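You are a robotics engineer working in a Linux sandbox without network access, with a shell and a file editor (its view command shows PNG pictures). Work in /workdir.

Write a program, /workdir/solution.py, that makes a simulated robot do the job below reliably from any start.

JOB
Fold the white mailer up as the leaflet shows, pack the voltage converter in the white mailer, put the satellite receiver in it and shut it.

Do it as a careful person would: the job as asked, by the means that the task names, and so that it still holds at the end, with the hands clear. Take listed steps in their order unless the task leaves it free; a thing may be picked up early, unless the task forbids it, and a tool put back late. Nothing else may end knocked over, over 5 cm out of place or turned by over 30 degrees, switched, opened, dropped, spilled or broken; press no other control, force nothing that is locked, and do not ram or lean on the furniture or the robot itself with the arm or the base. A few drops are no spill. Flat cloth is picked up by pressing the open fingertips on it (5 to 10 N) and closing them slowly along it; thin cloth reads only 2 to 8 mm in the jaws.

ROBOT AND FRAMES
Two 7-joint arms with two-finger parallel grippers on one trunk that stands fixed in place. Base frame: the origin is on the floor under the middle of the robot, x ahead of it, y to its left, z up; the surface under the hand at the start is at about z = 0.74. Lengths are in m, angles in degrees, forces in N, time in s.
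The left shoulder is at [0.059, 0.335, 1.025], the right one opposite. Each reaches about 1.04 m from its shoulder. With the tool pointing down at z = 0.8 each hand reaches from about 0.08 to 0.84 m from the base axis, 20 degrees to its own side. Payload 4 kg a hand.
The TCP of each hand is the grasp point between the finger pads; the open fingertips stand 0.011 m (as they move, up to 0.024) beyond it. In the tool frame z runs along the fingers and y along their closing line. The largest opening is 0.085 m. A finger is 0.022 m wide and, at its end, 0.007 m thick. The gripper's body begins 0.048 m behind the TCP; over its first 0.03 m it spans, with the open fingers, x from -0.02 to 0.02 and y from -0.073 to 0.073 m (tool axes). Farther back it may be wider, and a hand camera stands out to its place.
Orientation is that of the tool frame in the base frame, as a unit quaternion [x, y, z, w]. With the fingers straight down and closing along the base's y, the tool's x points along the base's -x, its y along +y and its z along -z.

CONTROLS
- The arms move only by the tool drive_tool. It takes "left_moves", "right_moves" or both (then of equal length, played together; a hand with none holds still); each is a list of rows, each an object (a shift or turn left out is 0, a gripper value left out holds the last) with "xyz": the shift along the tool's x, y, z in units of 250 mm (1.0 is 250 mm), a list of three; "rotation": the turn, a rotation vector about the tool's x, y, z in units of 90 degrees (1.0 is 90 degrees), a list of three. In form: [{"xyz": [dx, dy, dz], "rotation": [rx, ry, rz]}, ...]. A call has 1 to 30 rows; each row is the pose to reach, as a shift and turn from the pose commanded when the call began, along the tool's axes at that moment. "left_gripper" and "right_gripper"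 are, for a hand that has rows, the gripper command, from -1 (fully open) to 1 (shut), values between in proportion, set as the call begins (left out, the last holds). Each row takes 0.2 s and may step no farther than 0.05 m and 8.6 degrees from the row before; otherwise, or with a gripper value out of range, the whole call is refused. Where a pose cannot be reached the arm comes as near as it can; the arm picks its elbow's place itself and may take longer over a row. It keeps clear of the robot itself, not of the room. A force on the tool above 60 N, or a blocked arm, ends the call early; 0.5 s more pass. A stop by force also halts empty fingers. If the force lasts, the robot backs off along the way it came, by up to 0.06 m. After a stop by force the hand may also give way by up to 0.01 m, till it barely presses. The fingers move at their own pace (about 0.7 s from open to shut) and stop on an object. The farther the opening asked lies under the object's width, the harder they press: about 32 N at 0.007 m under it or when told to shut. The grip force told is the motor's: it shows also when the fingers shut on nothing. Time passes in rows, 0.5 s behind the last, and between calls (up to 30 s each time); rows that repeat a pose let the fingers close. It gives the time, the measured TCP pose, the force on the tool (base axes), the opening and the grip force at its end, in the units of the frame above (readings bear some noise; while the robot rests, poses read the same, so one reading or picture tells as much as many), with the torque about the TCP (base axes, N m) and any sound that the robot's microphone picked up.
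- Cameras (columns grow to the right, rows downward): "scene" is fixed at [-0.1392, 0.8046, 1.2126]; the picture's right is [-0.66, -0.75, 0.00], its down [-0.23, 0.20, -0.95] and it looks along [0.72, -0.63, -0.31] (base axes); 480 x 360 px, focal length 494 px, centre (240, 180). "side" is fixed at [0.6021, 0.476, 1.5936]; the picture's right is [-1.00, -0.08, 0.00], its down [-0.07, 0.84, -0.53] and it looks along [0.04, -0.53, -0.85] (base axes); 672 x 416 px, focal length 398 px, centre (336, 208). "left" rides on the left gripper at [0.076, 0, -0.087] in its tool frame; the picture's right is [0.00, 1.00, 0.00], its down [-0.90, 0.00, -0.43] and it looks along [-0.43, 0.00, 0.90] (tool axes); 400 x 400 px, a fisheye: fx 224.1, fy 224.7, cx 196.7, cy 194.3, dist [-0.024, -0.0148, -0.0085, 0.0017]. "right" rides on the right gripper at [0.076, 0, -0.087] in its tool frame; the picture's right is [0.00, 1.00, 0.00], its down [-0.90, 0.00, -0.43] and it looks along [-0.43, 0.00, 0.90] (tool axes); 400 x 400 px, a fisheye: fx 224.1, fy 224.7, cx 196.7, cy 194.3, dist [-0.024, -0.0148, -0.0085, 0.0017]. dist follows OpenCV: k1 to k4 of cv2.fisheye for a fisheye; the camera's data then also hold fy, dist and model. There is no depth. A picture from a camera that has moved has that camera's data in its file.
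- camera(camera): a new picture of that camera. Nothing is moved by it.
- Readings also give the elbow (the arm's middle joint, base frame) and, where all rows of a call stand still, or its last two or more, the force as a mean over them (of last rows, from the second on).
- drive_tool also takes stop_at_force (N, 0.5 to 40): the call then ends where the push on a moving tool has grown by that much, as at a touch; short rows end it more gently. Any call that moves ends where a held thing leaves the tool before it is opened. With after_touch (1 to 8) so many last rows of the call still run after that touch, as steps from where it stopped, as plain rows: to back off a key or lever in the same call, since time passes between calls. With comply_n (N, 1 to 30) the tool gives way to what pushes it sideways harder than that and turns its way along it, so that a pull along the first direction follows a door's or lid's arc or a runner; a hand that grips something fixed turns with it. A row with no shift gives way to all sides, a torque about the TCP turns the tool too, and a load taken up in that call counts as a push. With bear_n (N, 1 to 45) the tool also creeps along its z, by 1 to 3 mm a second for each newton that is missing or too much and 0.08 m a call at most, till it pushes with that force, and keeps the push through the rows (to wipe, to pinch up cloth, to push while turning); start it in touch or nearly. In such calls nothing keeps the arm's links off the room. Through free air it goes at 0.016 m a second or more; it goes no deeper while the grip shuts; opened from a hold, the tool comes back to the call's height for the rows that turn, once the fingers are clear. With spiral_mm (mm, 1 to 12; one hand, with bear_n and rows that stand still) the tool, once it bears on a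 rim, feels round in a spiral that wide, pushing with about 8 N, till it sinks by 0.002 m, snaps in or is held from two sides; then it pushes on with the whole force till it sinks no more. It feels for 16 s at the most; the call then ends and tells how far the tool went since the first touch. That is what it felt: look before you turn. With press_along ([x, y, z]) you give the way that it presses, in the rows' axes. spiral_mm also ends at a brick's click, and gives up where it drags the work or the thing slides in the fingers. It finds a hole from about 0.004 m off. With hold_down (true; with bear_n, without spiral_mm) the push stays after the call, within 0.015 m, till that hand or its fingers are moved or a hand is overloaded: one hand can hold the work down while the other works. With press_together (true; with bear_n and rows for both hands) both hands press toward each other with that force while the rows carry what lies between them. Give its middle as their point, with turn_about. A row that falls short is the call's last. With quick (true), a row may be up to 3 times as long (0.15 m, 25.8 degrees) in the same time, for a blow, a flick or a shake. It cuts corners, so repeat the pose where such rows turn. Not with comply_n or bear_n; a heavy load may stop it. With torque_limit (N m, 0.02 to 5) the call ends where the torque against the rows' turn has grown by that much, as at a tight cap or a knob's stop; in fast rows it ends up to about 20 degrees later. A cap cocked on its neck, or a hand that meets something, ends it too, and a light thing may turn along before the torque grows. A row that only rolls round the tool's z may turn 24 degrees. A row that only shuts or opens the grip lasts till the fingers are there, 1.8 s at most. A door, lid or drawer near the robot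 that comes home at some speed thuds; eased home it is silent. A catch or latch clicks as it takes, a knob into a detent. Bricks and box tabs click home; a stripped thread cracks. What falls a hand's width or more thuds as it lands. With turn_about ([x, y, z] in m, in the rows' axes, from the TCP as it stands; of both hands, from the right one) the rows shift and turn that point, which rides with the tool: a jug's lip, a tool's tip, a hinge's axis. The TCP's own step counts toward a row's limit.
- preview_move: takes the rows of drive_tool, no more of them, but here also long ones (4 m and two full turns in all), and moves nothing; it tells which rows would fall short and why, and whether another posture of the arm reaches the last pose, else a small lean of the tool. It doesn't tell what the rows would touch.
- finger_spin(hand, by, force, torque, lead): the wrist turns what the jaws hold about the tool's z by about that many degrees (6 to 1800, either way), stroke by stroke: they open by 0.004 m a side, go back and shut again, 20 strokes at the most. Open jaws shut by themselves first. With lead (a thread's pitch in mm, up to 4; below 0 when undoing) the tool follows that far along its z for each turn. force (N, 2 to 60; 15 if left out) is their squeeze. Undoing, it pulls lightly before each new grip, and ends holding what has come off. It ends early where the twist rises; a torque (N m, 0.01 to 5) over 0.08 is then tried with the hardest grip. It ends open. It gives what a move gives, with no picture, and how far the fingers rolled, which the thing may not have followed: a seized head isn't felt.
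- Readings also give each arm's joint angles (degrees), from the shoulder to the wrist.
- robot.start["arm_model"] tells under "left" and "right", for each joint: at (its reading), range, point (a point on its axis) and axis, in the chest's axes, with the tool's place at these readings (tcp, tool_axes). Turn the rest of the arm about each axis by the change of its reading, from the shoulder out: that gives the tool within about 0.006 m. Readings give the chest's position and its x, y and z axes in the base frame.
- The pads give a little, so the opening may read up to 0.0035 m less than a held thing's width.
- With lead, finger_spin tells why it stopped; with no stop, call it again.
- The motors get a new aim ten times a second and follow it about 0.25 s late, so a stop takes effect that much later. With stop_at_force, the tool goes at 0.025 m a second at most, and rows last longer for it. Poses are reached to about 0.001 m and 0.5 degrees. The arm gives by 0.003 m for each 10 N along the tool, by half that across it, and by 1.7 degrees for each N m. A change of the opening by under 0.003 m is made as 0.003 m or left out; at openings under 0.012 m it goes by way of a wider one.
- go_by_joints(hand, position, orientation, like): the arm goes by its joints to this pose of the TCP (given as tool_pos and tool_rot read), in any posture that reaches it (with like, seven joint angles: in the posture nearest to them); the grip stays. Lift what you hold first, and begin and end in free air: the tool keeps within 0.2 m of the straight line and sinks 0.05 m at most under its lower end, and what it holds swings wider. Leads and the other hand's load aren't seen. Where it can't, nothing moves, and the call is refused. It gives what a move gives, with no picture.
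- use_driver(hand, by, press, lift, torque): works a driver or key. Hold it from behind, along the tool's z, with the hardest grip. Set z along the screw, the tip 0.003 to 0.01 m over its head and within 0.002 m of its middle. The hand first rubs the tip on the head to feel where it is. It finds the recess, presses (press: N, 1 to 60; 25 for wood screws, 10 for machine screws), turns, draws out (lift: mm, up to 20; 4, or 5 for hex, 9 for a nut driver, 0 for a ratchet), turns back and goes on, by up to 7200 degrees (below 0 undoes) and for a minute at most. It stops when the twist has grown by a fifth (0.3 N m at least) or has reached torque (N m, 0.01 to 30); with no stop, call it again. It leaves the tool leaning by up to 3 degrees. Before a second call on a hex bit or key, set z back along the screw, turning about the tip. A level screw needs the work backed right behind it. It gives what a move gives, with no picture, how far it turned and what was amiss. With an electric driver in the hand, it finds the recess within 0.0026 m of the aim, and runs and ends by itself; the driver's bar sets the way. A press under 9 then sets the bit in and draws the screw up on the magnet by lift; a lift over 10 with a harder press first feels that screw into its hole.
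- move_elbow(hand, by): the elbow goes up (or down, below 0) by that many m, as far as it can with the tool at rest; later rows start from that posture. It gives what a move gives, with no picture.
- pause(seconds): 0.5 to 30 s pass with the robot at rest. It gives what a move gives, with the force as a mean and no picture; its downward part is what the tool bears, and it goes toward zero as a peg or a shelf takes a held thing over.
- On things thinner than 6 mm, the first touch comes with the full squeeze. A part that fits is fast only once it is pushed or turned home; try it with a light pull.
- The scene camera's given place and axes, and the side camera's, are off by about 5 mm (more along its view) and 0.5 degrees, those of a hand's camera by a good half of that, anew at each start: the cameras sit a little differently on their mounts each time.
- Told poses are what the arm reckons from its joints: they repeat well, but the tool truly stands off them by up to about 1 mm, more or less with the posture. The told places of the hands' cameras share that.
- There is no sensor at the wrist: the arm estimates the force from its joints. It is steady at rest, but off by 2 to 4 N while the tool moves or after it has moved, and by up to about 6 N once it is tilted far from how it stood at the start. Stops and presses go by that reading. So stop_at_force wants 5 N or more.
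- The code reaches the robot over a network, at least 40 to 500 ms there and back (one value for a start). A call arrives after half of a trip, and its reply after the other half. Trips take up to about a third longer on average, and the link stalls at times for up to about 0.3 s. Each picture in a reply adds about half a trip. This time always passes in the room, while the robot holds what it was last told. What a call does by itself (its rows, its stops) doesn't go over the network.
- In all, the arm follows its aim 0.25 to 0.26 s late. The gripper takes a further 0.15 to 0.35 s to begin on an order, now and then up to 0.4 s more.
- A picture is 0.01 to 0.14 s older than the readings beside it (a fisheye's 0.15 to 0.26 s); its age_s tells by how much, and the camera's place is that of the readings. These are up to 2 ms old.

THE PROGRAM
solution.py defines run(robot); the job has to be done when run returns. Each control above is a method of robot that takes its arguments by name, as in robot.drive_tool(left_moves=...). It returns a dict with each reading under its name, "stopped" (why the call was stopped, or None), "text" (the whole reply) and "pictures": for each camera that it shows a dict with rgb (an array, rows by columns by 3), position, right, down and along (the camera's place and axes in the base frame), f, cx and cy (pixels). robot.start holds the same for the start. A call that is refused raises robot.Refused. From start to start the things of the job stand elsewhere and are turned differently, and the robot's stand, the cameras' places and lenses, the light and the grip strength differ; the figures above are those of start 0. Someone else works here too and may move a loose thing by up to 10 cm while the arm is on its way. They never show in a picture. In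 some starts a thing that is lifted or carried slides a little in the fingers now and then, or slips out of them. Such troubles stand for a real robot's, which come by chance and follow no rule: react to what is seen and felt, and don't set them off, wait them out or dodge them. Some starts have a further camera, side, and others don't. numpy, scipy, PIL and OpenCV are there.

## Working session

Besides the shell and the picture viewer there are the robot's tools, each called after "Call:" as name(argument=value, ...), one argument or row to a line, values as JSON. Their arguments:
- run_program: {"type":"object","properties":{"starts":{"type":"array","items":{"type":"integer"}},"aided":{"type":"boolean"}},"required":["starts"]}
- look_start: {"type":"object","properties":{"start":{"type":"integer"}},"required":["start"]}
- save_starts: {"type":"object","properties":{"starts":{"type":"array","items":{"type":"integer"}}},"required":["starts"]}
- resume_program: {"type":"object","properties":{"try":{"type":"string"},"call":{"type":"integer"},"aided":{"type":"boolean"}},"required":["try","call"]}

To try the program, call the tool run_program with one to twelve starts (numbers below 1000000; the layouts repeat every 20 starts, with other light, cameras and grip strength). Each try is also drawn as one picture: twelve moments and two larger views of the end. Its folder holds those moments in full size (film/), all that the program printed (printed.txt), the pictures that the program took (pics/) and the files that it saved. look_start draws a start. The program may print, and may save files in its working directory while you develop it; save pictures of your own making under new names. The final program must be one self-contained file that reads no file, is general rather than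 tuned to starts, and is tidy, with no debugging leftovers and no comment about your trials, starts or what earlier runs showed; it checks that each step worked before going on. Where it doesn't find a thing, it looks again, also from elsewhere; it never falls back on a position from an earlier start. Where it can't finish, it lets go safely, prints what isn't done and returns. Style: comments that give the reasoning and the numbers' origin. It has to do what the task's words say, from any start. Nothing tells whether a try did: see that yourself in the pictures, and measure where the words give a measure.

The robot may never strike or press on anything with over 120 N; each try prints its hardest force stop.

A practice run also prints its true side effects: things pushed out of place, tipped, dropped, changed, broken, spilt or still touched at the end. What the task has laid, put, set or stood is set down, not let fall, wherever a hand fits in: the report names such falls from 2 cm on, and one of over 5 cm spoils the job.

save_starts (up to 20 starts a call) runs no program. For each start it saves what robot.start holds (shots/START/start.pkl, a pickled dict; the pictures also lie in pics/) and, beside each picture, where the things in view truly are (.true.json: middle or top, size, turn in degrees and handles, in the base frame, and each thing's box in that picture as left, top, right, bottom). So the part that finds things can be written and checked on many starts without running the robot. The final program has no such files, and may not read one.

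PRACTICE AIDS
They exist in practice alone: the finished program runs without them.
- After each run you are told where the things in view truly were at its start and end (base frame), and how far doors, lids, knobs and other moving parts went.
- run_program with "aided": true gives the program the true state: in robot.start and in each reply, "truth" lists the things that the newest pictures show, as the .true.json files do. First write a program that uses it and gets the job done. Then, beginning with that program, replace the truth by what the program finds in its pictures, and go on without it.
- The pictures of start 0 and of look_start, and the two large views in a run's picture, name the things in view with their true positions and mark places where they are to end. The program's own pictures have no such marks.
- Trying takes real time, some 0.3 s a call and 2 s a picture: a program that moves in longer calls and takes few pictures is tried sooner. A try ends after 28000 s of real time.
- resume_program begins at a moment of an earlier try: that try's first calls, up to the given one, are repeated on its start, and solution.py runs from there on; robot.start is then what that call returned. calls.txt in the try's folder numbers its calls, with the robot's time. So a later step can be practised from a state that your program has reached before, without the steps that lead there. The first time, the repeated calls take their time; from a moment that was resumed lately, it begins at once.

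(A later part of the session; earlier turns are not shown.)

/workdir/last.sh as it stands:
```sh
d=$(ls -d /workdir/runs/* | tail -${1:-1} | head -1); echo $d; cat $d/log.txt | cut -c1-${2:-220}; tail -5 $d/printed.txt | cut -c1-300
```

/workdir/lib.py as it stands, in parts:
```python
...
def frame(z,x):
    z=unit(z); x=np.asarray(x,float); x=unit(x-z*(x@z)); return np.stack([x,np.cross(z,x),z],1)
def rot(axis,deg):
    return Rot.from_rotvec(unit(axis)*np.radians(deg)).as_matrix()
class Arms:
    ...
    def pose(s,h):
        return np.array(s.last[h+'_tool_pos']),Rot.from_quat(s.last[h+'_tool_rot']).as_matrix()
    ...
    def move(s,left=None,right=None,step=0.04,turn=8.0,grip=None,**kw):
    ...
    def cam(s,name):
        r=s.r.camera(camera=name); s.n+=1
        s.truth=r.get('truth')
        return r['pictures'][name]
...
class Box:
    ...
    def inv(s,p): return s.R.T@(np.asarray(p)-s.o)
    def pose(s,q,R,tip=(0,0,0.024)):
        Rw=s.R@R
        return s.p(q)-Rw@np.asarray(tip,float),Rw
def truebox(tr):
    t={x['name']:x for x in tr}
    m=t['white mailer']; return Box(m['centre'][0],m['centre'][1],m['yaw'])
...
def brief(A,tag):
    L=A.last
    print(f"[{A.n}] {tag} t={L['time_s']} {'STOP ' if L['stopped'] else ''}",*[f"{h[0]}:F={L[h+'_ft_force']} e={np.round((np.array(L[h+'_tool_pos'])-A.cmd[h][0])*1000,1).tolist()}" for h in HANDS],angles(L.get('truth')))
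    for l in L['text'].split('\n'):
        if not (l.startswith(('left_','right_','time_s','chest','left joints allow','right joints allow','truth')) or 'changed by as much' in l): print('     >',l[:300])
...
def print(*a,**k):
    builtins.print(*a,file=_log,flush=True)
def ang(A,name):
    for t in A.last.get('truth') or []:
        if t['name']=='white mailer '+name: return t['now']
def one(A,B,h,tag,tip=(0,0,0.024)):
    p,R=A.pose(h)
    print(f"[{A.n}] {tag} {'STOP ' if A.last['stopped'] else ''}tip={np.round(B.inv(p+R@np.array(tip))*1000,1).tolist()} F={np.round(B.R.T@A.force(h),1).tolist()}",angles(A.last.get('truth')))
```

Call:
run_program(
  starts=[6],
  aided=true,
)

```text
start 6: the program ran to its end; ended at 28 s after 25 calls; force stops 0; side effects: pm box is still touched; picture: runs/007_start6/film.png
truly, at the start (base frame, m): white mailer middle [0.382, 0.066, 0.741], turned -80.0 degrees; voltage converter middle [0.53, -0.381, 0.761], turned -14.0 degrees; white mailer inside top [0.386, 0.067, 0.743], turned -80.0 degrees; satellite receiver middle [0.554, -0.289, 0.761], turned -14.0 degrees; small work board middle [0.542, -0.335, 0.746], turned -14.0 degrees; white mailer front wall middle [0.299, 0.052, 0.741], turned to 0.0 degrees (shut 90.0, open 0.0); white mailer right outer wall middle [0.403, -0.056, 0.741], turned to -0.0 degrees (shut 90.0, open 0.0); white mailer back wall middle [0.465, 0.081, 0.741], turned to -0.0 degrees (shut 90.0, open 0.0); white mailer right front ear middle [0.32, -0.06, 0.741], turned to -0.0 degrees (shut 90.0, open 0.0); white mailer right back ear middle [0.483, -0.032, 0.741], turned to 0.0 degrees (shut 90.0, open 0.0); white mailer right wall top middle [0.409, -0.089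, 0.741], turned to 0.0 degrees (shut 90.0, open 0.0); white mailer left outer wall middle [0.36, 0.188, 0.741], turned to -0.0 degrees (shut 90.0, open 0.0); white mailer left front ear middle [0.28, 0.164, 0.741], turned to -0.0 degrees (shut 90.0, open 0.0); white mailer right inner wall middle [0.415, -0.122, 0.741], turned to 0.0 degrees (shut 90.0, open 0.0); white mailer left back ear middle [0.444, 0.192, 0.741], turned to 0.0 degrees (shut 90.0, open 0.0); white mailer lid middle [0.547, 0.095, 0.741], turned to -0.0 degrees (shut 90.0, open 0.0)
truly, at the end (base frame, m): white mailer middle [0.386, 0.069, 0.741], turned -80.0 degrees; voltage converter middle [0.53, -0.381, 0.761], turned -14.0 degrees; white mailer inside top [0.39, 0.069, 0.743], turned -80.0 degrees; satellite receiver middle [0.554, -0.289, 0.761], turned -14.0 degrees; white mailer front wall middle [0.303, 0.054, 0.742], turned to 0.0 degrees (shut 90.0, open 0.0); white mailer right outer wall middle [0.408, -0.053, 0.742], turned to 0.1 degrees (shut 90.0, open 0.0); white mailer back wall middle [0.469, 0.084, 0.742], turned to 0.0 degrees (shut 90.0, open 0.0); white mailer right front ear middle [0.324, -0.058, 0.742], turned to 0.0 degrees (shut 90.0, open 0.0); white mailer right back ear middle [0.488, -0.029, 0.742], turned to 0.0 degrees (shut 90.0, open 0.0); white mailer right wall top middle [0.414, -0.087, 0.742], turned to -0.0 degrees (shut 90.0, open 0.0); white mailer right inner wall middle [0.42, -0.119, 0.742], turned to -0.0 degrees (shut 90.0, open 0.0); white mailer left front ear middle [0.284, 0.166, 0.742], turned to 0.0 degrees (shut 90.0, open 0.0); white mailer lid middle [0.551, 0.098, 0.742], turned to -0.0 degrees (shut 90.0, open 0.0); white mailer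 left outer wall middle [0.364, 0.191, 0.742], turned to 0.1 degrees (shut 90.0, open 0.0); white mailer right lid wing middle [0.57, -0.004, 0.742], turned to 0.0 degrees (shut 90.0, open 0.0); white mailer left back ear middle [0.448, 0.195, 0.742], turned to 0.0 degrees (shut 90.0, open 0.0)
truly, parts that move: white mailer front wall turns from 90 (shut) to 0 (open) degrees: 0 at the start, 0 to 9 on the way, 0 at the end; white mailer right outer wall turns from 90 (shut) to 0 (open) degrees: -0 at the start, -0 to 0.1 on the way, 0.1 at the end; white mailer back wall turns from 90 (shut) to 0 (open) degrees: -0 at the start, -0 to -0 on the way, 0 at the end; white mailer right front ear turns from 90 (shut) to 0 (open) degrees: -0 at the start, -0 to -0 on the way, 0 at the end; white mailer right back ear turns from 90 (shut) to 0 (open) degrees: 0 at the start, 0 to 0 on the way, 0 at the end; white mailer right wall top turns from 90 (shut) to 0 (open) degrees: 0 at the start, 0 to 0 on the way, -0 at the end; white mailer left outer wall turns from 90 (shut) to 0 (open) degrees: -0 at the start, -0 to 0.1 on the way, 0.1 at the end; white mailer left front ear turns from 90 (shut) to 0 (open) degrees: -0 at the start, -0 to -0 on the way, 0 at the end
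```

```bash
/workdir/last.sh
```

```text
/workdir/runs/007_start6
[1] above t=3.5  l:F=[-1.1, -0.7, 0.1] e=[0.3, -0.2, 0.0] r:F=[0.9, 0.0, 0.4] e=[0.3, -1.2, 1.2] M[0.382, 0.066, 0.741] -80.0 tilt0
[2] down t=4.7  l:F=[0.2, -1.2, 1.1] e=[0.0, 0.6, -0.1] r:F=[0.5, -1.1, 0.5] e=[0.0, -1.2, -0.0] M[0.382, 0.066, 0.741] -80.0 tilt0
[3] hold t=7.3  l:F=[0.1, -0.2, 0.4] e=[0.1, 0.2, 0.2] r:F=[-4.5, -9.3, 31.9] e=[0.0, 0.0, 0.0] M[0.382, 0.066, 0.741] -80.0 tilt0
--- side slow
[5] touch STOP tip=[40.3, -124.6, 0.6] F=[-0.1, 0.0, 0.7] M[0.382, 0.066, 0.741] -80.0 tilt0
[7] push tip=[39.5, -113.5, 0.6] F=[-0.6, -7.6, 2.9] M[0.383, 0.067, 0.741] -80.0 tilt0
[8] rise 0.003 tip=[39.3, -113.0, 2.0] F=[-0.1, -6.6, 1.9] M[0.384, 0.067, 0.741] -80.0 tilt0 FW=1.1
[9] rise 0.006 tip=[39.1, -112.7, 5.5] F=[0.2, -6.4, 0.5] M[0.384, 0.067, 0.741] -80.0 tilt0 FW=4.1
[10] rise 0.009 tip=[39.0, -112.1, 7.9] F=[-0.7, -8.5, -0.5] M[0.384, 0.068, 0.741] -80.0 tilt0 FW=6.6
[11] rise 0.012 tip=[39.0, -111.7, 11.0] F=[-1.2, -7.4, -0.7] M[0.384, 0.068, 0.741] -80.0 tilt0 FW=9.0
[12] rise 0.015 tip=[39.4, -107.4, 16.0] F=[0.7, -0.8, 1.8] M[0.384, 0.068, 0.741] -80.0 tilt0
[13] rise 0.018 tip=[39.7, -105.8, 18.2] F=[-0.2, -0.6, 0.5] M[0.384, 0.068, 0.741] -80.0 tilt0
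[14] rise 0.021 tip=[39.2, -105.2, 21.4] F=[-1.0, 0.2, 1.1] M[0.384, 0.068, 0.741] -80.0 tilt0
[15] rise 0.024 tip=[39.5, -104.1, 24.0] F=[0.8, -0.3, 0.6] M[0.384, 0.068, 0.741] -80.0 tilt0
[16] rise 0.027 tip=[39.5, -102.2, 27.4] F=[-0.2, -0.4, 1.6] M[0.384, 0.068, 0.741] -80.0 tilt0
[17] rise 0.030 tip=[39.5, -100.5, 30.7] F=[-1.1, -0.8, 0.5] M[0.384, 0.068, 0.741] -80.0 tilt0
[18] off tip=[39.2, -123.6, 12.1] F=[0.1, -0.0, 0.8] M[0.384, 0.068, 0.741] -80.0 tilt0
--- side fast
[20] touch STOP tip=[39.9, -122.5, 0.4] F=[-0.5, -0.7, 1.7] M[0.384, 0.068, 0.741] -80.0 tilt0
[22] push tip=[39.4, -111.2, 0.4] F=[-0.5, -8.6, 1.8] M[0.385, 0.068, 0.741] -80.0 tilt0
[23] rise 0.015 tip=[40.0, -103.6, 15.7] F=[0.0, -0.4, 0.9] M[0.386, 0.069, 0.741] -80.0 tilt0
[24] rise 0.030 tip=[39.8, -98.3, 30.2] F=[-0.6, -2.0, 0.7] M[0.386, 0.069, 0.741] -80.0 tilt0
[25] off tip=[39.4, -121.2, 11.9] F=[-0.3, -0.0, 1.7] M[0.386, 0.069, 0.741] -80.0 tilt0
```

```bash
cd /workdir; cat > exp.py <<'E'
def run(robot):
    A=Arms(robot); B=truebox(robot.start['truth'])
    Dn=frame([0,0,-1],[0,-1,0])
    u=0.04
    H=rot([0,1,0],10)@rot([1,0,0],-20)@Dn
    A.move(left=[B.pose([u,-0.135,0.10],Dn)],right=[B.pose([u,0.03,0.08],H)],grip={'left':0,'right':0}); brief(A,'above')
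    A.move(right=[B.pose([u,0.03,0.010],H)],left=[B.pose([u,-0.135,0.01],Dn)]); brief(A,'down')
    R=A.cmd['right'][1]
    A.move(right=[A.cmd['right']]*10,bear_n=40,hold_down=True,press_along=(R.T@[0,0,-1]).tolist()); brief(A,'hold')
    L=0.0605
    def trial(tag,R,tip,push,rise,n,g=0):
        print('---',tag)
        b=truebox(A.last['truth']); ev=B.inv(b.p([u,-0.1145,0]))[1]
        A.move(left=[B.pose([u,ev-0.01,0.03],R,tip)]*5,grip={'left':g})
        A.move(left=[B.pose([u,ev-0.01,0.008],R,tip)])
        A.move(left=[B.pose([u,ev-0.01,-0.005],R,tip)],step=0.003,stop_at_force=5); one(A,B,'left','touch',tip)
        p,Rr=A.pose('left'); z=B.inv(p+Rr@np.array(tip))[2]-0.001
        A.move(left=[B.pose([u,ev-0.003,z],R,tip)])
        A.move(left=[B.pose([u,ev+push,z],R,tip)],step=0.002); one(A,B,'left','push',tip)
        for k in range(1,n+1):
            d=rise*k
            A.move(left=[B.pose([u,ev+push+L-np.sqrt(L*L-d*d),z+d],R,tip)],step=0.001); one(A,B,'left',f'rise {d:.3f}',tip)
            if k>2 and ang(A,'front wall')<2: break
        A.move(left=[B.pose([u,ev-0.01,0.02],R,tip)]); one(A,B,'left','off',tip)
        return ang(A,'front wall')>8
    tip=(-0.011,0,0.024)
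    Y=frame([0,0,-1],[-1,0,0]); s=np.sign(Y[1,1])
    ok=trial('side strong',Dn,tip,0.009,0.003,8) 
    if not ok: ok=trial('inner',rot([1,0,0],4)@Y,(0,-s*0.0425,0.011),0.007,0.003,8,g=0.085)
    A.cam('scene')
E
cat lib.py exp.py > solution.py
```

```text
(no output)
```

Call:
run_program(
  starts=[6],
  aided=true,
)

```text
start 6: the program ran to its end; ended at 44 s after 31 calls; force stops 0; side effects: pm box is still touched; picture: runs/008_start6/film.png
truly, at the start (base frame, m): white mailer middle [0.382, 0.066, 0.741], turned -80.0 degrees; voltage converter middle [0.53, -0.381, 0.761], turned -14.0 degrees; white mailer inside top [0.386, 0.067, 0.743], turned -80.0 degrees; satellite receiver middle [0.554, -0.289, 0.761], turned -14.0 degrees; small work board middle [0.542, -0.335, 0.746], turned -14.0 degrees; white mailer front wall middle [0.299, 0.052, 0.741], turned to 0.0 degrees (shut 90.0, open 0.0); white mailer right outer wall middle [0.403, -0.056, 0.741], turned to -0.0 degrees (shut 90.0, open 0.0); white mailer back wall middle [0.465, 0.081, 0.741], turned to -0.0 degrees (shut 90.0, open 0.0); white mailer right front ear middle [0.32, -0.06, 0.741], turned to -0.0 degrees (shut 90.0, open 0.0); white mailer right back ear middle [0.483, -0.032, 0.741], turned to 0.0 degrees (shut 90.0, open 0.0); white mailer right wall top middle [0.409, -0.089, 0.741], turned to 0.0 degrees (shut 90.0, open 0.0); white mailer left outer wall middle [0.36, 0.188, 0.741], turned to -0.0 degrees (shut 90.0, open 0.0); white mailer left front ear middle [0.28, 0.164, 0.741], turned to -0.0 degrees (shut 90.0, open 0.0); white mailer right inner wall middle [0.415, -0.122, 0.741], turned to 0.0 degrees (shut 90.0, open 0.0);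 white mailer left back ear middle [0.444, 0.192, 0.741], turned to 0.0 degrees (shut 90.0, open 0.0); white mailer lid middle [0.547, 0.095, 0.741], turned to -0.0 degrees (shut 90.0, open 0.0)
truly, at the end (base frame, m): white mailer middle [0.386, 0.069, 0.741], turned -80.0 degrees; voltage converter middle [0.53, -0.381, 0.761], turned -14.0 degrees; white mailer inside top [0.39, 0.07, 0.743], turned -80.0 degrees; satellite receiver middle [0.554, -0.289, 0.761], turned -14.0 degrees; white mailer front wall middle [0.304, 0.054, 0.744], turned to 4.2 degrees (shut 90.0, open 0.0); white mailer back wall middle [0.47, 0.084, 0.742], turned to 0.0 degrees (shut 90.0, open 0.0); white mailer right front ear middle [0.324, -0.058, 0.744], turned to 0.0 degrees (shut 90.0, open 0.0); white mailer right back ear middle [0.488, -0.029, 0.742], turned to 0.1 degrees (shut 90.0, open 0.0); white mailer right outer wall middle [0.408, -0.053, 0.742], turned to 0.0 degrees (shut 90.0, open 0.0); white mailer right wall top middle [0.414, -0.087, 0.742], turned to -0.0 degrees (shut 90.0, open 0.0); white mailer lid middle [0.551, 0.098, 0.742], turned to -0.0 degrees (shut 90.0, open 0.0); white mailer right lid wing middle [0.57, -0.005, 0.742], turned to 0.0 degrees (shut 90.0, open 0.0); white mailer right inner wall middle [0.42, -0.119, 0.742], turned to -0.0 degrees (shut 90.0, open 0.0); white mailer left front ear middle [0.285, 0.166, 0.744], turned to 0.0 degrees (shut 90.0, open 0.0); white mailer left back ear middle [0.448, 0.195, 0.742], turned to 0.0 degrees (shut 90.0, open 0.0); white mailer left outer wall middle [0.365, 0.191, 0.742], turned to 0.0 degrees (shut 90.0, open 0.0)
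truly, parts that move: white mailer front wall turns from 90 (shut) to 0 (open) degrees: 0 at the start, 0 to 21.6 on the way, 4.2 at the end; white mailer right outer wall turns from 90 (shut) to 0 (open) degrees: -0 at the start, -0 to -0 on the way, 0 at the end; white mailer back wall turns from 90 (shut) to 0 (open) degrees: -0 at the start, -0 to -0 on the way, 0 at the end; white mailer right front ear turns from 90 (shut) to 0 (open) degrees: -0 at the start, -0 to -0 on the way, 0 at the end; white mailer right back ear turns from 90 (shut) to 0 (open) degrees: 0 at the start, 0 to 0.1 on the way, 0.1 at the end; white mailer right wall top turns from 90 (shut) to 0 (open) degrees: 0 at the start, 0 to 0 on the way, -0 at the end; white mailer left outer wall turns from 90 (shut) to 0 (open) degrees: -0 at the start, -0 to 0.1 on the way, 0 at the end; white mailer left front ear turns from 90 (shut) to 0 (open) degrees: -0 at the start, -0 to -0 on the way, 0 at the end
```

```bash
/workdir/last.sh
```

```text
/workdir/runs/008_start6
[1] above t=2.7  l:F=[-0.6, -0.2, 0.0] e=[0.4, 0.1, -0.2] r:F=[-0.4, -0.2, 0.8] e=[-0.2, -0.1, -0.0] M[0.382, 0.066, 0.741] -80.0 tilt0
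[2] down t=4.0  l:F=[1.0, 0.5, 1.6] e=[-0.1, 0.4, -0.6] r:F=[0.5, -1.8, -0.8] e=[-0.3, 0.1, 0.2] M[0.382, 0.066, 0.741] -80.0 tilt0
[3] hold t=6.6  l:F=[1.2, 0.5, 1.5] e=[-0.5, 0.0, -0.1] r:F=[-6.4, -11.7, 40.2] e=[0.0, 0.0, 0.0] M[0.382, 0.066, 0.741] -80.0 tilt0
--- side strong
[6] touch STOP tip=[39.9, -124.4, 0.6] F=[-0.7, -0.1, 0.9] M[0.382, 0.066, 0.741] -80.0 tilt0
[8] push tip=[40.0, -113.1, 0.2] F=[-1.1, -13.7, 5.2] M[0.384, 0.067, 0.741] -80.0 tilt0
[9] rise 0.003 tip=[39.6, -111.2, 0.5] F=[-1.0, -11.1, 0.8] M[0.385, 0.068, 0.741] -80.0 tilt0
[10] rise 0.006 tip=[39.8, -111.0, 3.2] F=[-0.5, -9.7, 0.1] M[0.385, 0.068, 0.741] -80.0 tilt0 FW=2.8
[11] rise 0.009 tip=[39.7, -111.0, 6.5] F=[-0.1, -9.5, 0.5] M[0.385, 0.068, 0.742] -80.0 tilt0 FW=5.7
[12] rise 0.012 tip=[39.6, -110.3, 8.8] F=[-0.3, -9.3, -1.1] M[0.385, 0.068, 0.742] -80.0 tilt0 FW=8.1
[13] rise 0.015 tip=[39.3, -109.7, 11.8] F=[-0.1, -11.3, -0.7] M[0.386, 0.068, 0.742] -80.0 tilt0 FW=10.9
[14] rise 0.018 tip=[39.2, -109.0, 14.5] F=[-0.5, -10.4, -1.8] M[0.386, 0.068, 0.742] -80.0 tilt0 FW=12.7
[15] rise 0.021 tip=[39.5, -101.4, 20.1] F=[-0.3, 0.1, 1.0] M[0.386, 0.068, 0.741] -80.0 tilt0
[16] off tip=[40.3, -124.5, 20.1] F=[0.1, -0.0, 0.8] M[0.386, 0.068, 0.741] -80.0 tilt0
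--- inner
[19] touch STOP tip=[40.1, -120.0, 0.7] F=[0.3, -0.7, 1.4] M[0.386, 0.068, 0.741] -80.0 tilt0
[21] push tip=[40.5, -110.3, 0.5] F=[-0.8, -9.7, 4.8] M[0.386, 0.068, 0.741] -80.0 tilt0
[22] rise 0.003 tip=[40.5, -109.9, 1.2] F=[0.9, -9.6, 0.1] M[0.386, 0.068, 0.741] -80.0 tilt0 FW=0.9
[23] rise 0.006 tip=[40.4, -109.6, 4.1] F=[-0.0, -10.0, 0.5] M[0.386, 0.068, 0.741] -80.0 tilt0 FW=3.6
[24] rise 0.009 tip=[40.5, -109.3, 7.6] F=[0.9, -9.4, -0.1] M[0.386, 0.069, 0.741] -80.0 tilt0 FW=6.8
[25] rise 0.012 tip=[40.5, -108.7, 10.2] F=[-1.1, -8.6, 0.3] M[0.386, 0.069, 0.742] -80.0 tilt0 FW=9.4
[26] rise 0.015 tip=[40.4, -108.0, 13.6] F=[0.4, -9.6, 1.3] M[0.386, 0.069, 0.741] -80.0 tilt0 FW=12.6
[27] rise 0.018 tip=[40.0, -107.3, 15.6] F=[0.9, -11.2, 0.2] M[0.386, 0.069, 0.742] -80.0 tilt0 FW=14.8
[28] rise 0.021 tip=[40.1, -106.2, 19.1] F=[-0.1, -10.3, 0.3] M[0.386, 0.069, 0.742] -80.0 tilt0 FW=17.9
[29] rise 0.024 tip=[40.0, -104.9, 22.8] F=[1.1, -8.0, 0.4] M[0.386, 0.069, 0.742] -80.0 tilt0 FW=21.6
[30] off tip=[40.0, -119.8, 19.9] F=[-0.0, 0.4, 1.3] M[0.386, 0.069, 0.741] -80.0 tilt0 FW=4.2
```

```bash
cd /workdir; cat > exp.py <<'E'
def run(robot):
    A=Arms(robot); B=truebox(robot.start['truth'])
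    Dn=frame([0,0,-1],[0,-1,0])
    u=0.04
    H=rot([0,1,0],10)@rot([1,0,0],-20)@Dn
    A.move(left=[B.pose([u,-0.135,0.10],Dn)],right=[B.pose([u,0.04,0.08],H)],grip={'left':0.085,'right':0}); brief(A,'above')
    A.move(right=[B.pose([u,0.04,0.010],H)]); brief(A,'down')
    R=A.cmd['right'][1]
    A.move(right=[A.cmd['right']]*10,bear_n=25,hold_down=True,press_along=(R.T@[0,0,-1]).tolist()); brief(A,'hold')
    L=0.0605
    Y=frame([0,0,-1],[-1,0,0]); s=np.sign(Y[1,1]); R=rot([1,0,0],4)@Y; tip=(0,-s*0.0425,0.011)
    ev=-0.1145; push=0.004; z=0.0003
    A.move(left=[B.pose([u,ev-0.01,0.06],R,tip)])
    A.move(left=[B.pose([u,ev-0.01,0.008],R,tip)])
    A.move(left=[B.pose([u,ev-0.003,z],R,tip)],step=0.003)
    A.move(left=[B.pose([u,ev+push,z],R,tip)],step=0.002); one(A,B,'left','push',tip)
    for a in (10,20,30,40):
        A.move(left=[B.pose([u,ev+push+L-L*np.cos(np.radians(b)),z+L*np.sin(np.radians(b))],R,tip) for b in np.arange(a-8,a+1,2)]); one(A,B,'left',f'rise {a}',tip)
    A.move(left=[B.pose([u,ev-0.02,0.035],R,tip)],step=0.01); one(A,B,'left','off',tip)
    A.move(left=[B.pose([u,ev-0.02,0.09],R,tip)]); 
    u=-0.05;tip=(-0.011,0,0.024)
    A.move(left=[B.pose([u,ev-0.02,0.09],Dn,tip)],grip={'left':0}); 
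    H=rot([0,1,0],35)@rot([1,0,0],-10)@Dn
    A.move(right=[B.pose([0.04,0.04,0.02],H),B.pose([0.075,0.04,0.008],H)])
    A.move(right=[A.cmd['right']]*10,bear_n=20,hold_down=True,press_along=(A.cmd['right'][1].T@[0,0,-1]).tolist()); brief(A,'hold')
    b=truebox(A.last['truth']); hv=B.inv(b.p([u,-0.054,0]))[1]
    back=B.pose([u,-0.125,0.008],Dn,tip)
    def push(a):
        if a<=90: return B.pose([u,hv-(L*np.cos(np.radians(a))+0.0015*np.sin(np.radians(a))),0.02 if a<70 else 0.035],Dn,tip)
        r=0.045; t=np.radians(a)
        return B.pose([u,hv-r*np.cos(t)-0.0015*np.sin(t),0.0015+r*np.sin(t)-0.0015*np.cos(t)],Dn,tip)
    A.move(left=[back])
    for amax in (60,90,105,120,135,150,165):
        seq=[a for a in range(45,amax+1,15)]
        A.move(left=[push(a) for a in seq],step=0.008); one(A,B,'left',f'fold {amax}',tip)
        A.move(left=[push(a) for a in seq[::-1]]+[back],step=0.015); one(A,B,'left','back',tip)
        if amax in (90,135):
            A.last=robot.pause(seconds=5); A.n+=1; brief(A,'pause')
            A.last=robot.pause(seconds=20); A.n+=1; brief(A,'pause')
    A.cam('scene')
E
cat lib.py exp.py > solution.py
```

```text
(no output)
```

Call:
run_program(
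  starts=[6],
  aided=true,
)

```text
start 6: the program ran to its end; ended at 130 s after 36 calls; force stops 0; side effects: pm box is still touched; picture: runs/009_start6/film.png
truly, at the start (base frame, m): white mailer middle [0.382, 0.066, 0.741], turned -80.0 degrees; voltage converter middle [0.53, -0.381, 0.761], turned -14.0 degrees; white mailer inside top [0.386, 0.067, 0.743], turned -80.0 degrees; satellite receiver middle [0.554, -0.289, 0.761], turned -14.0 degrees; small work board middle [0.542, -0.335, 0.746], turned -14.0 degrees; white mailer front wall middle [0.299, 0.052, 0.741], turned to 0.0 degrees (shut 90.0, open 0.0); white mailer right outer wall middle [0.403, -0.056, 0.741], turned to -0.0 degrees (shut 90.0, open 0.0); white mailer back wall middle [0.465, 0.081, 0.741], turned to -0.0 degrees (shut 90.0, open 0.0); white mailer right front ear middle [0.32, -0.06, 0.741], turned to -0.0 degrees (shut 90.0, open 0.0); white mailer right back ear middle [0.483, -0.032, 0.741], turned to 0.0 degrees (shut 90.0, open 0.0); white mailer right wall top middle [0.409, -0.089, 0.741], turned to 0.0 degrees (shut 90.0, open 0.0); white mailer left outer wall middle [0.36, 0.188, 0.741], turned to -0.0 degrees (shut 90.0, open 0.0); white mailer left front ear middle [0.28, 0.164, 0.741], turned to -0.0 degrees (shut 90.0, open 0.0); white mailer right inner wall middle [0.415, -0.122, 0.741], turned to 0.0 degrees (shut 90.0, open 0.0); white mailer left back ear middle [0.444, 0.192, 0.741], turned to 0.0 degrees (shut 90.0, open 0.0); white mailer lid middle [0.547, 0.095, 0.741], turned to -0.0 degrees (shut 90.0, open 0.0)
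truly, at the end (base frame, m): white mailer middle [0.388, 0.044, 0.742], turned -80.0 degrees; voltage converter middle [0.53, -0.381, 0.761], turned -14.0 degrees; white mailer inside top [0.392, 0.044, 0.743], turned -80.0 degrees; satellite receiver middle [0.554, -0.289, 0.761], turned -14.0 degrees; white mailer right back ear middle [0.489, -0.054, 0.742], turned to 0.4 degrees (shut 90.0, open 0.0); white mailer left front ear middle [0.287, 0.142, 0.742], turned to 0.7 degrees (shut 90.0, open 0.0); white mailer back wall middle [0.471, 0.058, 0.742], turned to 0.0 degrees (shut 90.0, open 0.0); white mailer right outer wall middle [0.409, -0.079, 0.742], turned to 0.0 degrees (shut 90.0, open 0.0); white mailer front wall middle [0.305, 0.029, 0.742], turned to 0.0 degrees (shut 90.0, open 0.0); white mailer right wall top middle [0.415, -0.112, 0.742], turned to -0.0 degrees (shut 90.0, open 0.0); white mailer right lid wing middle [0.571, -0.031, 0.742], turned to 0.0 degrees (shut 90.0, open 0.0); white mailer right front ear middle [0.325, -0.082, 0.742], turned to 0.7 degrees (shut 90.0, open 0.0); white mailer lid middle [0.553, 0.072, 0.742], turned to -0.0 degrees (shut 90.0, open 0.0); white mailer right inner wall middle [0.42, -0.145, 0.742], turned to -0.0 degrees (shut 90.0, open 0.0); white mailer left outer wall middle [0.367, 0.166, 0.742], turned to 0.1 degrees (shut 90.0, open 0.0); white mailer left wall top middle [0.361, 0.199, 0.742], turned to -0.0 degrees (shut 90.0, open 0.0)
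truly, parts that move: white mailer front wall turns from 90 (shut) to 0 (open) degrees: 0 at the start, 0 to 8.5 on the way, 0 at the end; white mailer right outer wall turns from 90 (shut) to 0 (open) degrees: -0 at the start, -0 to 2 on the way, 0 at the end; white mailer back wall turns from 90 (shut) to 0 (open) degrees: -0 at the start, -0 to 9.6 on the way, 0 at the end; white mailer right front ear turns from 90 (shut) to 0 (open) degrees: -0 at the start, -0 to 0.7 on the way, 0.7 at the end; white mailer right back ear turns from 90 (shut) to 0 (open) degrees: 0 at the start, 0 to 0.4 on the way, 0.4 at the end; white mailer right wall top turns from 90 (shut) to 0 (open) degrees: 0 at the start, -0.1 to 0 on the way, -0 at the end; white mailer left outer wall turns from 90 (shut) to 0 (open) degrees: -0 at the start, -0 to 1.7 on the way, 0.1 at the end; white mailer left front ear turns from 90 (shut) to 0 (open) degrees: -0 at the start, -0 to 0.7 on the way, 0.7 at the end
```

```bash
/workdir/last.sh
```

```text
/workdir/runs/009_start6
[1] above t=3.3  l:F=[-0.1, 0.4, 0.6] e=[0.3, -0.5, -0.1] r:F=[0.1, -0.5, 0.7] e=[-0.2, -0.2, 0.5] M[0.382, 0.066, 0.741] -80.0 tilt0
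[2] down t=4.4  l:F=[-0.3, 0.0, 0.6] e=[0.3, -0.5, -0.1] r:F=[0.1, -0.6, -0.8] e=[0.2, -0.5, 0.6] M[0.382, 0.066, 0.741] -80.0 tilt0
[3] hold t=7.0  l:F=[-0.1, 0.0, 0.7] e=[-0.1, -0.6, 0.0] r:F=[-4.0, -8.5, 25.3] e=[0.0, 0.0, 0.0] M[0.382, 0.066, 0.742] -80.0 tilt0
[7] push tip=[40.0, -114.3, 0.6] F=[-1.0, -4.5, 4.9] M[0.382, 0.066, 0.742] -80.0 tilt0
[8] rise 10 tip=[39.1, -112.8, 9.5] F=[0.8, -5.2, 1.1] M[0.383, 0.067, 0.743] -80.0 tilt2 FW=2.4 BW=2.1
[9] rise 20 tip=[39.1, -111.5, 19.7] F=[-0.9, -4.8, 1.4] M[0.383, 0.067, 0.746] -80.0 tilt5 FW=4.2 BW=5.0 ROW=1.0 LOW=0.9
[10] rise 30 tip=[39.2, -106.6, 29.5] F=[-1.9, -7.1, 0.6] M[0.386, 0.069, 0.748] -80.0 tilt7 FW=7.0 BW=7.4 ROW=1.7 LOW=1.5
[11] rise 40 tip=[38.7, -105.0, 37.2] F=[-1.1, -12.7, 1.0] M[0.387, 0.069, 0.75] -80.0 tilt10 FW=8.5 BW=9.6 ROW=2.0 LOW=1.7
[12] off tip=[39.4, -134.1, 35.1] F=[0.1, -0.3, -0.3] M[0.386, 0.069, 0.742] -80.0 tilt0 RFE=0.7 LFE=0.7
[16] hold t=31.1  l:F=[-0.7, -0.3, 1.7] e=[0.1, 0.0, -0.6] r:F=[-0.7, 7.7, 19.4] e=[0.0, 0.0, 0.0] M[0.388, 0.045, 0.742] -80.0 tilt0 LFE=0.7 RFE=0.7
[18] fold 60 tip=[-49.5, -83.0, 20.0] F=[-0.6, -0.1, 0.5] M[0.388, 0.045, 0.742] -80.0 tilt0 LFE=0.7 RFE=0.7
[19] back tip=[-50.1, -124.8, 8.3] F=[-0.9, -0.9, 1.5] M[0.388, 0.045, 0.742] -80.0 tilt0 LFE=0.7 RFE=0.7
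[20] fold 90 tip=[-50.1, -52.8, 35.2] F=[-0.3, 1.2, 0.9] M[0.388, 0.045, 0.742] -80.0 tilt0 LFE=0.7 RFE=0.7
[21] back tip=[-50.3, -124.7, 8.1] F=[-0.7, -0.8, 0.3] M[0.388, 0.045, 0.742] -80.0 tilt0 LFE=0.7 RFE=0.7
[22] pause t=47.1  l:F=[-0.9, 0.6, 0.3] e=[0.7, 0.3, 0.3] r:F=[-0.7, 7.4, 19.5] e=[0.1, -0.4, 0.0] M[0.388, 0.045, 0.742] -80.0 tilt0 LFE=0.7 RFE=0.7
[23] pause t=67.7  l:F=[-0.9, 0.6, 0.3] e=[0.7, 0.3, 0.4] r:F=[-0.8, 6.6, 19.7] e=[0.0, -0.8, 0.0] M[0.388, 0.044, 0.742] -80.0 tilt0 LFE=0.7 RFE=0.7
[24] fold 105 tip=[-49.9, -41.5, 45.7] F=[-0.3, 0.9, 0.3] M[0.388, 0.044, 0.742] -80.0 tilt0 LFE=0.7 RFE=0.7
[25] back tip=[-50.8, -124.9, 7.8] F=[-0.0, -0.2, 0.0] M[0.388, 0.044, 0.742] -80.0 tilt0 LFE=0.7 RFE=0.7
[26] fold 120 tip=[-50.0, -30.7, 41.1] F=[-0.3, -0.1, 0.5] M[0.388, 0.044, 0.742] -80.0 tilt0 LFE=0.7 RFE=0.7
[27] back tip=[-50.5, -125.4, 8.0] F=[0.2, 0.3, 0.5] M[0.388, 0.044, 0.742] -80.0 tilt0 LFE=0.7 RFE=0.7
[28] fold 135 tip=[-49.8, -20.2, 34.2] F=[-0.2, 0.2, 0.1] M[0.388, 0.044, 0.742] -80.0 tilt0 LFE=0.7 RFE=0.7
[29] back tip=[-49.5, -124.8, 8.2] F=[-0.5, -0.2, 1.8] M[0.388, 0.044, 0.742] -80.0 tilt0 LFE=0.7 RFE=0.7
[30] pause t=92.8  l:F=[-0.3, 0.4, 1.9] e=[0.6, -0.5, 0.3] r:F=[-1.0, 5.8, 19.9] e=[0.1, -1.2, 0.0] M[0.388, 0.044, 0.742] -80.0 tilt0 LFE=0.7 RFE=0.7
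[31] pause t=113.4  l:F=[-0.3, 0.3, 1.6] e=[0.6, -0.5, 0.3] r:F=[-0.8, 5.3, 20.1] e=[0.2, -1.7, 0.1] M[0.388, 0.044, 0.742] -80.0 tilt0 LFE=0.7 RFE=0.7
[32] fold 150 tip=[-50.0, -12.8, 25.2] F=[0.0, -0.9, 0.9] M[0.388, 0.044, 0.742] -80.0 tilt0 LFE=0.7 RFE=0.7
[33] back tip=[-49.6, -124.8, 8.3] F=[0.5, 0.3, 0.8] M[0.388, 0.044, 0.742] -80.0 tilt0 LFE=0.7 RFE=0.7
[34] fold 165 tip=[-49.7, -8.3, 14.7] F=[-0.5, -0.2, 1.1] M[0.388, 0.044, 0.742] -80.0 tilt0 LFE=0.7 RFE=0.7
[35] back tip=[-49.9, -124.9, 8.7] F=[-0.6, -0.8, 1.2] M[0.388, 0.044, 0.742] -80.0 tilt0 LFE=0.7 RFE=0.7
```

```bash
cd /workdir; python3 - <<'E'
s=open('exp.py').read()
s=s.replace("B.pose([u,0.04,0.08],H)","B.pose([u,0.015,0.08],H)").replace("B.pose([u,0.04,0.010],H)","B.pose([u,0.015,0.010],H)")
s=s.replace("    A.move(right=[B.pose([0.04,0.04,0.02],H),B.pose([0.075,0.04,0.008],H)])","    p,R=A.cmd['right']; A.move(right=[(p+[0,0,0.04],R),B.pose([0.07,0.02,0.04],H),B.pose([0.07,0.02,0.012],H)])")
open('exp.py','w').write(s)
E
cat lib.py exp.py > solution.py
```

```text
(no output)
```

Call:
run_program(
  starts=[6],
  aided=true,
)

```text
start 6: the program ran to its end; ended at 128 s after 36 calls; force stops 0; side effects: pm box is still touched; picture: runs/010_start6/film.png
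truly, at the start (base frame, m): white mailer middle [0.382, 0.066, 0.741], turned -80.0 degrees; voltage converter middle [0.53, -0.381, 0.761], turned -14.0 degrees; white mailer inside top [0.386, 0.067, 0.743], turned -80.0 degrees; satellite receiver middle [0.554, -0.289, 0.761], turned -14.0 degrees; small work board middle [0.542, -0.335, 0.746], turned -14.0 degrees; white mailer front wall middle [0.299, 0.052, 0.741], turned to 0.0 degrees (shut 90.0, open 0.0); white mailer right outer wall middle [0.403, -0.056, 0.741], turned to -0.0 degrees (shut 90.0, open 0.0); white mailer back wall middle [0.465, 0.081, 0.741], turned to -0.0 degrees (shut 90.0, open 0.0); white mailer right front ear middle [0.32, -0.06, 0.741], turned to -0.0 degrees (shut 90.0, open 0.0); white mailer right back ear middle [0.483, -0.032, 0.741], turned to 0.0 degrees (shut 90.0, open 0.0); white mailer right wall top middle [0.409, -0.089, 0.741], turned to 0.0 degrees (shut 90.0, open 0.0); white mailer left outer wall middle [0.36, 0.188, 0.741], turned to -0.0 degrees (shut 90.0, open 0.0); white mailer left front ear middle [0.28, 0.164, 0.741], turned to -0.0 degrees (shut 90.0, open 0.0); white mailer right inner wall middle [0.415, -0.122, 0.741], turned to 0.0 degrees (shut 90.0, open 0.0); white mailer left back ear middle [0.444, 0.192, 0.741], turned to 0.0 degrees (shut 90.0, open 0.0); white mailer lid middle [0.547, 0.095, 0.741], turned to -0.0 degrees (shut 90.0, open 0.0)
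truly, at the end (base frame, m): white mailer middle [0.383, 0.067, 0.741], turned -80.0 degrees; voltage converter middle [0.53, -0.381, 0.761], turned -14.0 degrees; white mailer inside top [0.387, 0.068, 0.743], turned -80.0 degrees; satellite receiver middle [0.554, -0.289, 0.761], turned -14.0 degrees; white mailer right outer wall middle [0.405, -0.055, 0.742], turned to 0.0 degrees (shut 90.0, open 0.0); white mailer right back ear middle [0.485, -0.03, 0.742], turned to 0.0 degrees (shut 90.0, open 0.0); white mailer front wall middle [0.301, 0.052, 0.742], turned to 0.0 degrees (shut 90.0, open 0.0); white mailer right wall top middle [0.411, -0.088, 0.742], turned to -0.0 degrees (shut 90.0, open 0.0); white mailer left front ear middle [0.282, 0.164, 0.742], turned to 0.0 degrees (shut 90.0, open 0.0); white mailer back wall middle [0.467, 0.082, 0.742], turned to 0.0 degrees (shut 90.0, open 0.0); white mailer right front ear middle [0.322, -0.059, 0.742], turned to 0.0 degrees (shut 90.0, open 0.0); white mailer right inner wall middle [0.417, -0.121, 0.742], turned to -0.0 degrees (shut 90.0, open 0.0); white mailer right lid wing middle [0.567, -0.006, 0.742], turned to -0.0 degrees (shut 90.0, open 0.0); white mailer left outer wall middle [0.362, 0.189, 0.742], turned to -0.0 degrees (shut 90.0, open 0.0); white mailer lid middle [0.548, 0.096, 0.742], turned to -0.0 degrees (shut 90.0, open 0.0); white mailer left wall top middle [0.356, 0.223, 0.742], turned to 0.0 degrees (shut 90.0, open 0.0)
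truly, parts that move: white mailer front wall turns from 90 (shut) to 0 (open) degrees: 0 at the start, 0 to 8.4 on the way, 0 at the end; white mailer right outer wall turns from 90 (shut) to 0 (open) degrees: -0 at the start, -0 to -0 on the way, 0 at the end; white mailer back wall turns from 90 (shut) to 0 (open) degrees: -0 at the start, -0 to -0 on the way, 0 at the end; white mailer right front ear turns from 90 (shut) to 0 (open) degrees: -0 at the start, -0 to -0 on the way, 0 at the end; white mailer right back ear turns from 90 (shut) to 0 (open) degrees: 0 at the start, 0 to 0 on the way, 0 at the end; white mailer right wall top turns from 90 (shut) to 0 (open) degrees: 0 at the start, 0 to 0 on the way, -0 at the end; white mailer left outer wall turns from 90 (shut) to 0 (open) degrees: -0 at the start, -0 to -0 on the way, -0 at the end; white mailer left front ear turns from 90 (shut) to 0 (open) degrees: -0 at the start, -0 to -0 on the way, 0 at the end
```

```bash
/workdir/last.sh
```

```text
/workdir/runs/010_start6
[1] above t=3.3  l:F=[-0.5, 0.4, -0.2] e=[0.2, -0.6, -0.1] r:F=[0.6, 0.7, -0.8] e=[0.7, -0.1, 1.1] M[0.382, 0.066, 0.741] -80.0 tilt0
[2] down t=4.3  l:F=[-0.5, 0.1, -0.4] e=[0.2, -0.6, -0.1] r:F=[0.2, 0.1, 0.0] e=[-0.1, -0.1, 0.8] M[0.382, 0.066, 0.741] -80.0 tilt0
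[3] hold t=6.8  l:F=[-0.5, 0.4, -0.3] e=[-0.1, -0.7, -0.1] r:F=[-4.1, -6.8, 25.9] e=[0.0, 0.0, 0.0] M[0.382, 0.066, 0.741] -80.0 tilt0
[7] push tip=[39.8, -113.9, 0.5] F=[-0.6, -6.3, 2.6] M[0.382, 0.067, 0.741] -80.0 tilt0
[8] rise 10 tip=[39.8, -112.8, 9.4] F=[-0.7, -4.4, -0.3] M[0.383, 0.067, 0.741] -80.0 tilt0 FW=8.4
[9] rise 20 tip=[39.9, -106.7, 20.7] F=[0.4, -0.2, 1.4] M[0.383, 0.067, 0.741] -80.0 tilt0
[10] rise 30 tip=[39.7, -102.8, 30.3] F=[-1.5, -0.2, 0.3] M[0.383, 0.067, 0.741] -80.0 tilt0
[11] rise 40 tip=[40.4, -96.2, 39.9] F=[-0.7, 0.0, 1.9] M[0.383, 0.067, 0.741] -80.0 tilt0
[12] off tip=[39.5, -133.9, 35.4] F=[-0.8, 0.2, 1.8] M[0.383, 0.067, 0.741] -80.0 tilt0
[16] hold t=29.7  l:F=[-1.3, 0.4, 1.3] e=[-0.2, -0.1, 0.4] r:F=[-2.1, -0.6, 21.7] e=[0.0, 0.0, 0.0] M[0.383, 0.067, 0.741] -80.0 tilt0
[18] fold 60 tip=[-49.8, -84.6, 19.9] F=[-0.4, -0.9, 1.7] M[0.383, 0.067, 0.741] -80.0 tilt0
[19] back tip=[-50.1, -125.4, 8.0] F=[-0.7, -0.5, 1.3] M[0.383, 0.067, 0.741] -80.0 tilt0
[20] fold 90 tip=[-50.0, -54.7, 35.3] F=[0.3, -0.6, 1.6] M[0.383, 0.067, 0.741] -80.0 tilt0
[21] back tip=[-50.1, -124.9, 7.4] F=[-1.1, 1.2, 1.6] M[0.383, 0.067, 0.741] -80.0 tilt0
[22] pause t=45.0  l:F=[1.1, 1.3, 1.6] e=[0.2, -0.0, -0.4] r:F=[-1.5, 0.4, 19.0] e=[0.2, 0.1, 0.0] M[0.383, 0.067, 0.741] -80.0 tilt0
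[23] pause t=65.6  l:F=[1.2, 1.2, 1.4] e=[0.2, -0.0, -0.4] r:F=[-1.7, -0.5, 21.9] e=[0.3, 0.2, 0.0] M[0.383, 0.067, 0.741] -80.0 tilt0
[24] fold 105 tip=[-49.7, -42.7, 46.1] F=[0.2, -0.2, 1.3] M[0.383, 0.067, 0.741] -80.0 tilt0
[25] back tip=[-50.0, -125.2, 7.7] F=[0.2, 0.3, 0.1] M[0.383, 0.067, 0.741] -80.0 tilt0
[26] fold 120 tip=[-49.9, -31.8, 41.5] F=[-0.7, 0.0, 1.6] M[0.383, 0.067, 0.741] -80.0 tilt0
[27] back tip=[-50.4, -125.1, 7.7] F=[1.3, -0.6, 1.7] M[0.383, 0.067, 0.741] -80.0 tilt0
[28] fold 135 tip=[-49.9, -21.4, 34.3] F=[-1.0, -0.4, 1.2] M[0.383, 0.067, 0.741] -80.0 tilt0
[29] back tip=[-49.7, -125.1, 7.7] F=[0.7, -0.1, 1.5] M[0.383, 0.067, 0.741] -80.0 tilt0
[30] pause t=90.9  l:F=[-0.1, -0.8, 1.3] e=[0.2, -0.1, -0.2] r:F=[-1.5, 0.4, 20.7] e=[0.5, 0.3, 0.0] M[0.383, 0.067, 0.741] -80.0 tilt0
[31] pause t=111.5  l:F=[0.1, -0.8, 1.3] e=[0.2, -0.1, -0.2] r:F=[-1.3, 0.6, 20.7] e=[0.9, 0.5, -0.1] M[0.383, 0.067, 0.741] -80.0 tilt0
[32] fold 150 tip=[-50.0, -14.9, 25.1] F=[-0.2, 0.1, 1.3] M[0.383, 0.067, 0.741] -80.0 tilt0
[33] back tip=[-50.5, -125.3, 7.8] F=[0.1, 0.8, 0.7] M[0.383, 0.067, 0.741] -80.0 tilt0
[34] fold 165 tip=[-50.3, -9.5, 15.0] F=[-0.2, 0.4, 1.5] M[0.383, 0.067, 0.741] -80.0 tilt0
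[35] back tip=[-49.8, -125.1, 7.7] F=[0.2, -0.0, 0.7] M[0.383, 0.067, 0.741] -80.0 tilt0
```

```bash
cd /workdir; python3 - <<'E'
s=open('exp.py').read()
s=s.replace("push=0.004; z=0.0003","push=0.008; z=0.0000").replace("bear_n=25","bear_n=35")
s=s.replace("np.arange(a-8,a+1,2)]); one(A,B,'left',f'rise {a}',tip)","np.arange(a-9,a+1,1)]); one(A,B,'left',f'rise {a}',tip)\n        if ang(A,'front wall')<2: return")
s=s.replace("ev+push+L-L*np.cos(np.radians(b))","ev+push*min(1,1.6-b/33)+L-L*np.cos(np.radians(b))")
s=s.replace("if amax in (90,135):","if amax in (90,):").replace("(60,90,105,120,135,150,165)","(60,90,120,135,150)").replace("seconds=20","seconds=15")
open('exp.py','w').write(s)
E
cat lib.py exp.py > solution.py
```

```text
(no output)
```

Call:
run_program(
  starts=[6],
  aided=true,
)

```text
start 6: the program ran to its end; ended at 89 s after 30 calls; force stops 0; side effects: pm box is still touched; picture: runs/011_start6/film.png
truly, at the start (base frame, m): white mailer middle [0.382, 0.066, 0.741], turned -80.0 degrees; voltage converter middle [0.53, -0.381, 0.761], turned -14.0 degrees; white mailer inside top [0.386, 0.067, 0.743], turned -80.0 degrees; satellite receiver middle [0.554, -0.289, 0.761], turned -14.0 degrees; small work board middle [0.542, -0.335, 0.746], turned -14.0 degrees; white mailer front wall middle [0.299, 0.052, 0.741], turned to 0.0 degrees (shut 90.0, open 0.0); white mailer right outer wall middle [0.403, -0.056, 0.741], turned to -0.0 degrees (shut 90.0, open 0.0); white mailer back wall middle [0.465, 0.081, 0.741], turned to -0.0 degrees (shut 90.0, open 0.0); white mailer right front ear middle [0.32, -0.06, 0.741], turned to -0.0 degrees (shut 90.0, open 0.0); white mailer right back ear middle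 [0.483, -0.032, 0.741], turned to 0.0 degrees (shut 90.0, open 0.0); white mailer right wall top middle [0.409, -0.089, 0.741], turned to 0.0 degrees (shut 90.0, open 0.0); white mailer left outer wall middle [0.36, 0.188, 0.741], turned to -0.0 degrees (shut 90.0, open 0.0); white mailer left front ear middle [0.28, 0.164, 0.741], turned to -0.0 degrees (shut 90.0, open 0.0); white mailer right inner wall middle [0.415, -0.122, 0.741], turned to 0.0 degrees (shut 90.0, open 0.0); white mailer left back ear middle [0.444, 0.192, 0.741], turned to 0.0 degrees (shut 90.0, open 0.0); white mailer lid middle [0.547, 0.095, 0.741], turned to -0.0 degrees (shut 90.0, open 0.0)
truly, at the end (base frame, m): white mailer middle [0.384, 0.068, 0.741], turned -80.0 degrees; voltage converter middle [0.53, -0.381, 0.761], turned -14.0 degrees; white mailer inside top [0.388, 0.068, 0.743], turned -80.0 degrees; satellite receiver middle [0.554, -0.289, 0.761], turned -14.0 degrees; white mailer right outer wall middle [0.406, -0.054, 0.742], turned to 0.0 degrees (shut 90.0, open 0.0); white mailer right back ear middle [0.486, -0.03, 0.742], turned to 0.0 degrees (shut 90.0, open 0.0); white mailer front wall middle [0.301, 0.053, 0.743], turned to 2.3 degrees (shut 90.0, open 0.0); white mailer right wall top middle [0.411, -0.088, 0.742], turned to -0.0 degrees (shut 90.0, open 0.0); white mailer left front ear middle [0.282, 0.165, 0.743], turned to 0.0 degrees (shut 90.0, open 0.0); white mailer back wall middle [0.467, 0.082, 0.741], turned to 0.0 degrees (shut 90.0, open 0.0); white mailer right front ear middle [0.322, -0.059, 0.743], turned to 0.0 degrees (shut 90.0, open 0.0); white mailer right inner wall middle [0.417, -0.121, 0.742], turned to -0.0 degrees (shut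 90.0, open 0.0); white mailer right lid wing middle [0.567, -0.006, 0.742], turned to 0.0 degrees (shut 90.0, open 0.0); white mailer left outer wall middle [0.362, 0.19, 0.742], turned to 0.0 degrees (shut 90.0, open 0.0); white mailer lid middle [0.549, 0.097, 0.742], turned to -0.0 degrees (shut 90.0, open 0.0); white mailer left wall top middle [0.357, 0.223, 0.742], turned to -0.0 degrees (shut 90.0, open 0.0)
truly, parts that move: white mailer front wall turns from 90 (shut) to 0 (open) degrees: 0 at the start, 0 to 16.6 on the way, 2.3 at the end; white mailer right outer wall turns from 90 (shut) to 0 (open) degrees: -0 at the start, -0 to -0 on the way, 0 at the end; white mailer back wall turns from 90 (shut) to 0 (open) degrees: -0 at the start, -0 to -0 on the way, 0 at the end; white mailer right front ear turns from 90 (shut) to 0 (open) degrees: -0 at the start, -0 to -0 on the way, 0 at the end; white mailer right back ear turns from 90 (shut) to 0 (open) degrees: 0 at the start, 0 to 0 on the way, 0 at the end; white mailer right wall top turns from 90 (shut) to 0 (open) degrees: 0 at the start, 0 to 0 on the way, -0 at the end; white mailer left outer wall turns from 90 (shut) to 0 (open) degrees: -0 at the start, -0 to -0 on the way, 0 at the end; white mailer left front ear turns from 90 (shut) to 0 (open) degrees: -0 at the start, -0 to -0 on the way, 0 at the end
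```

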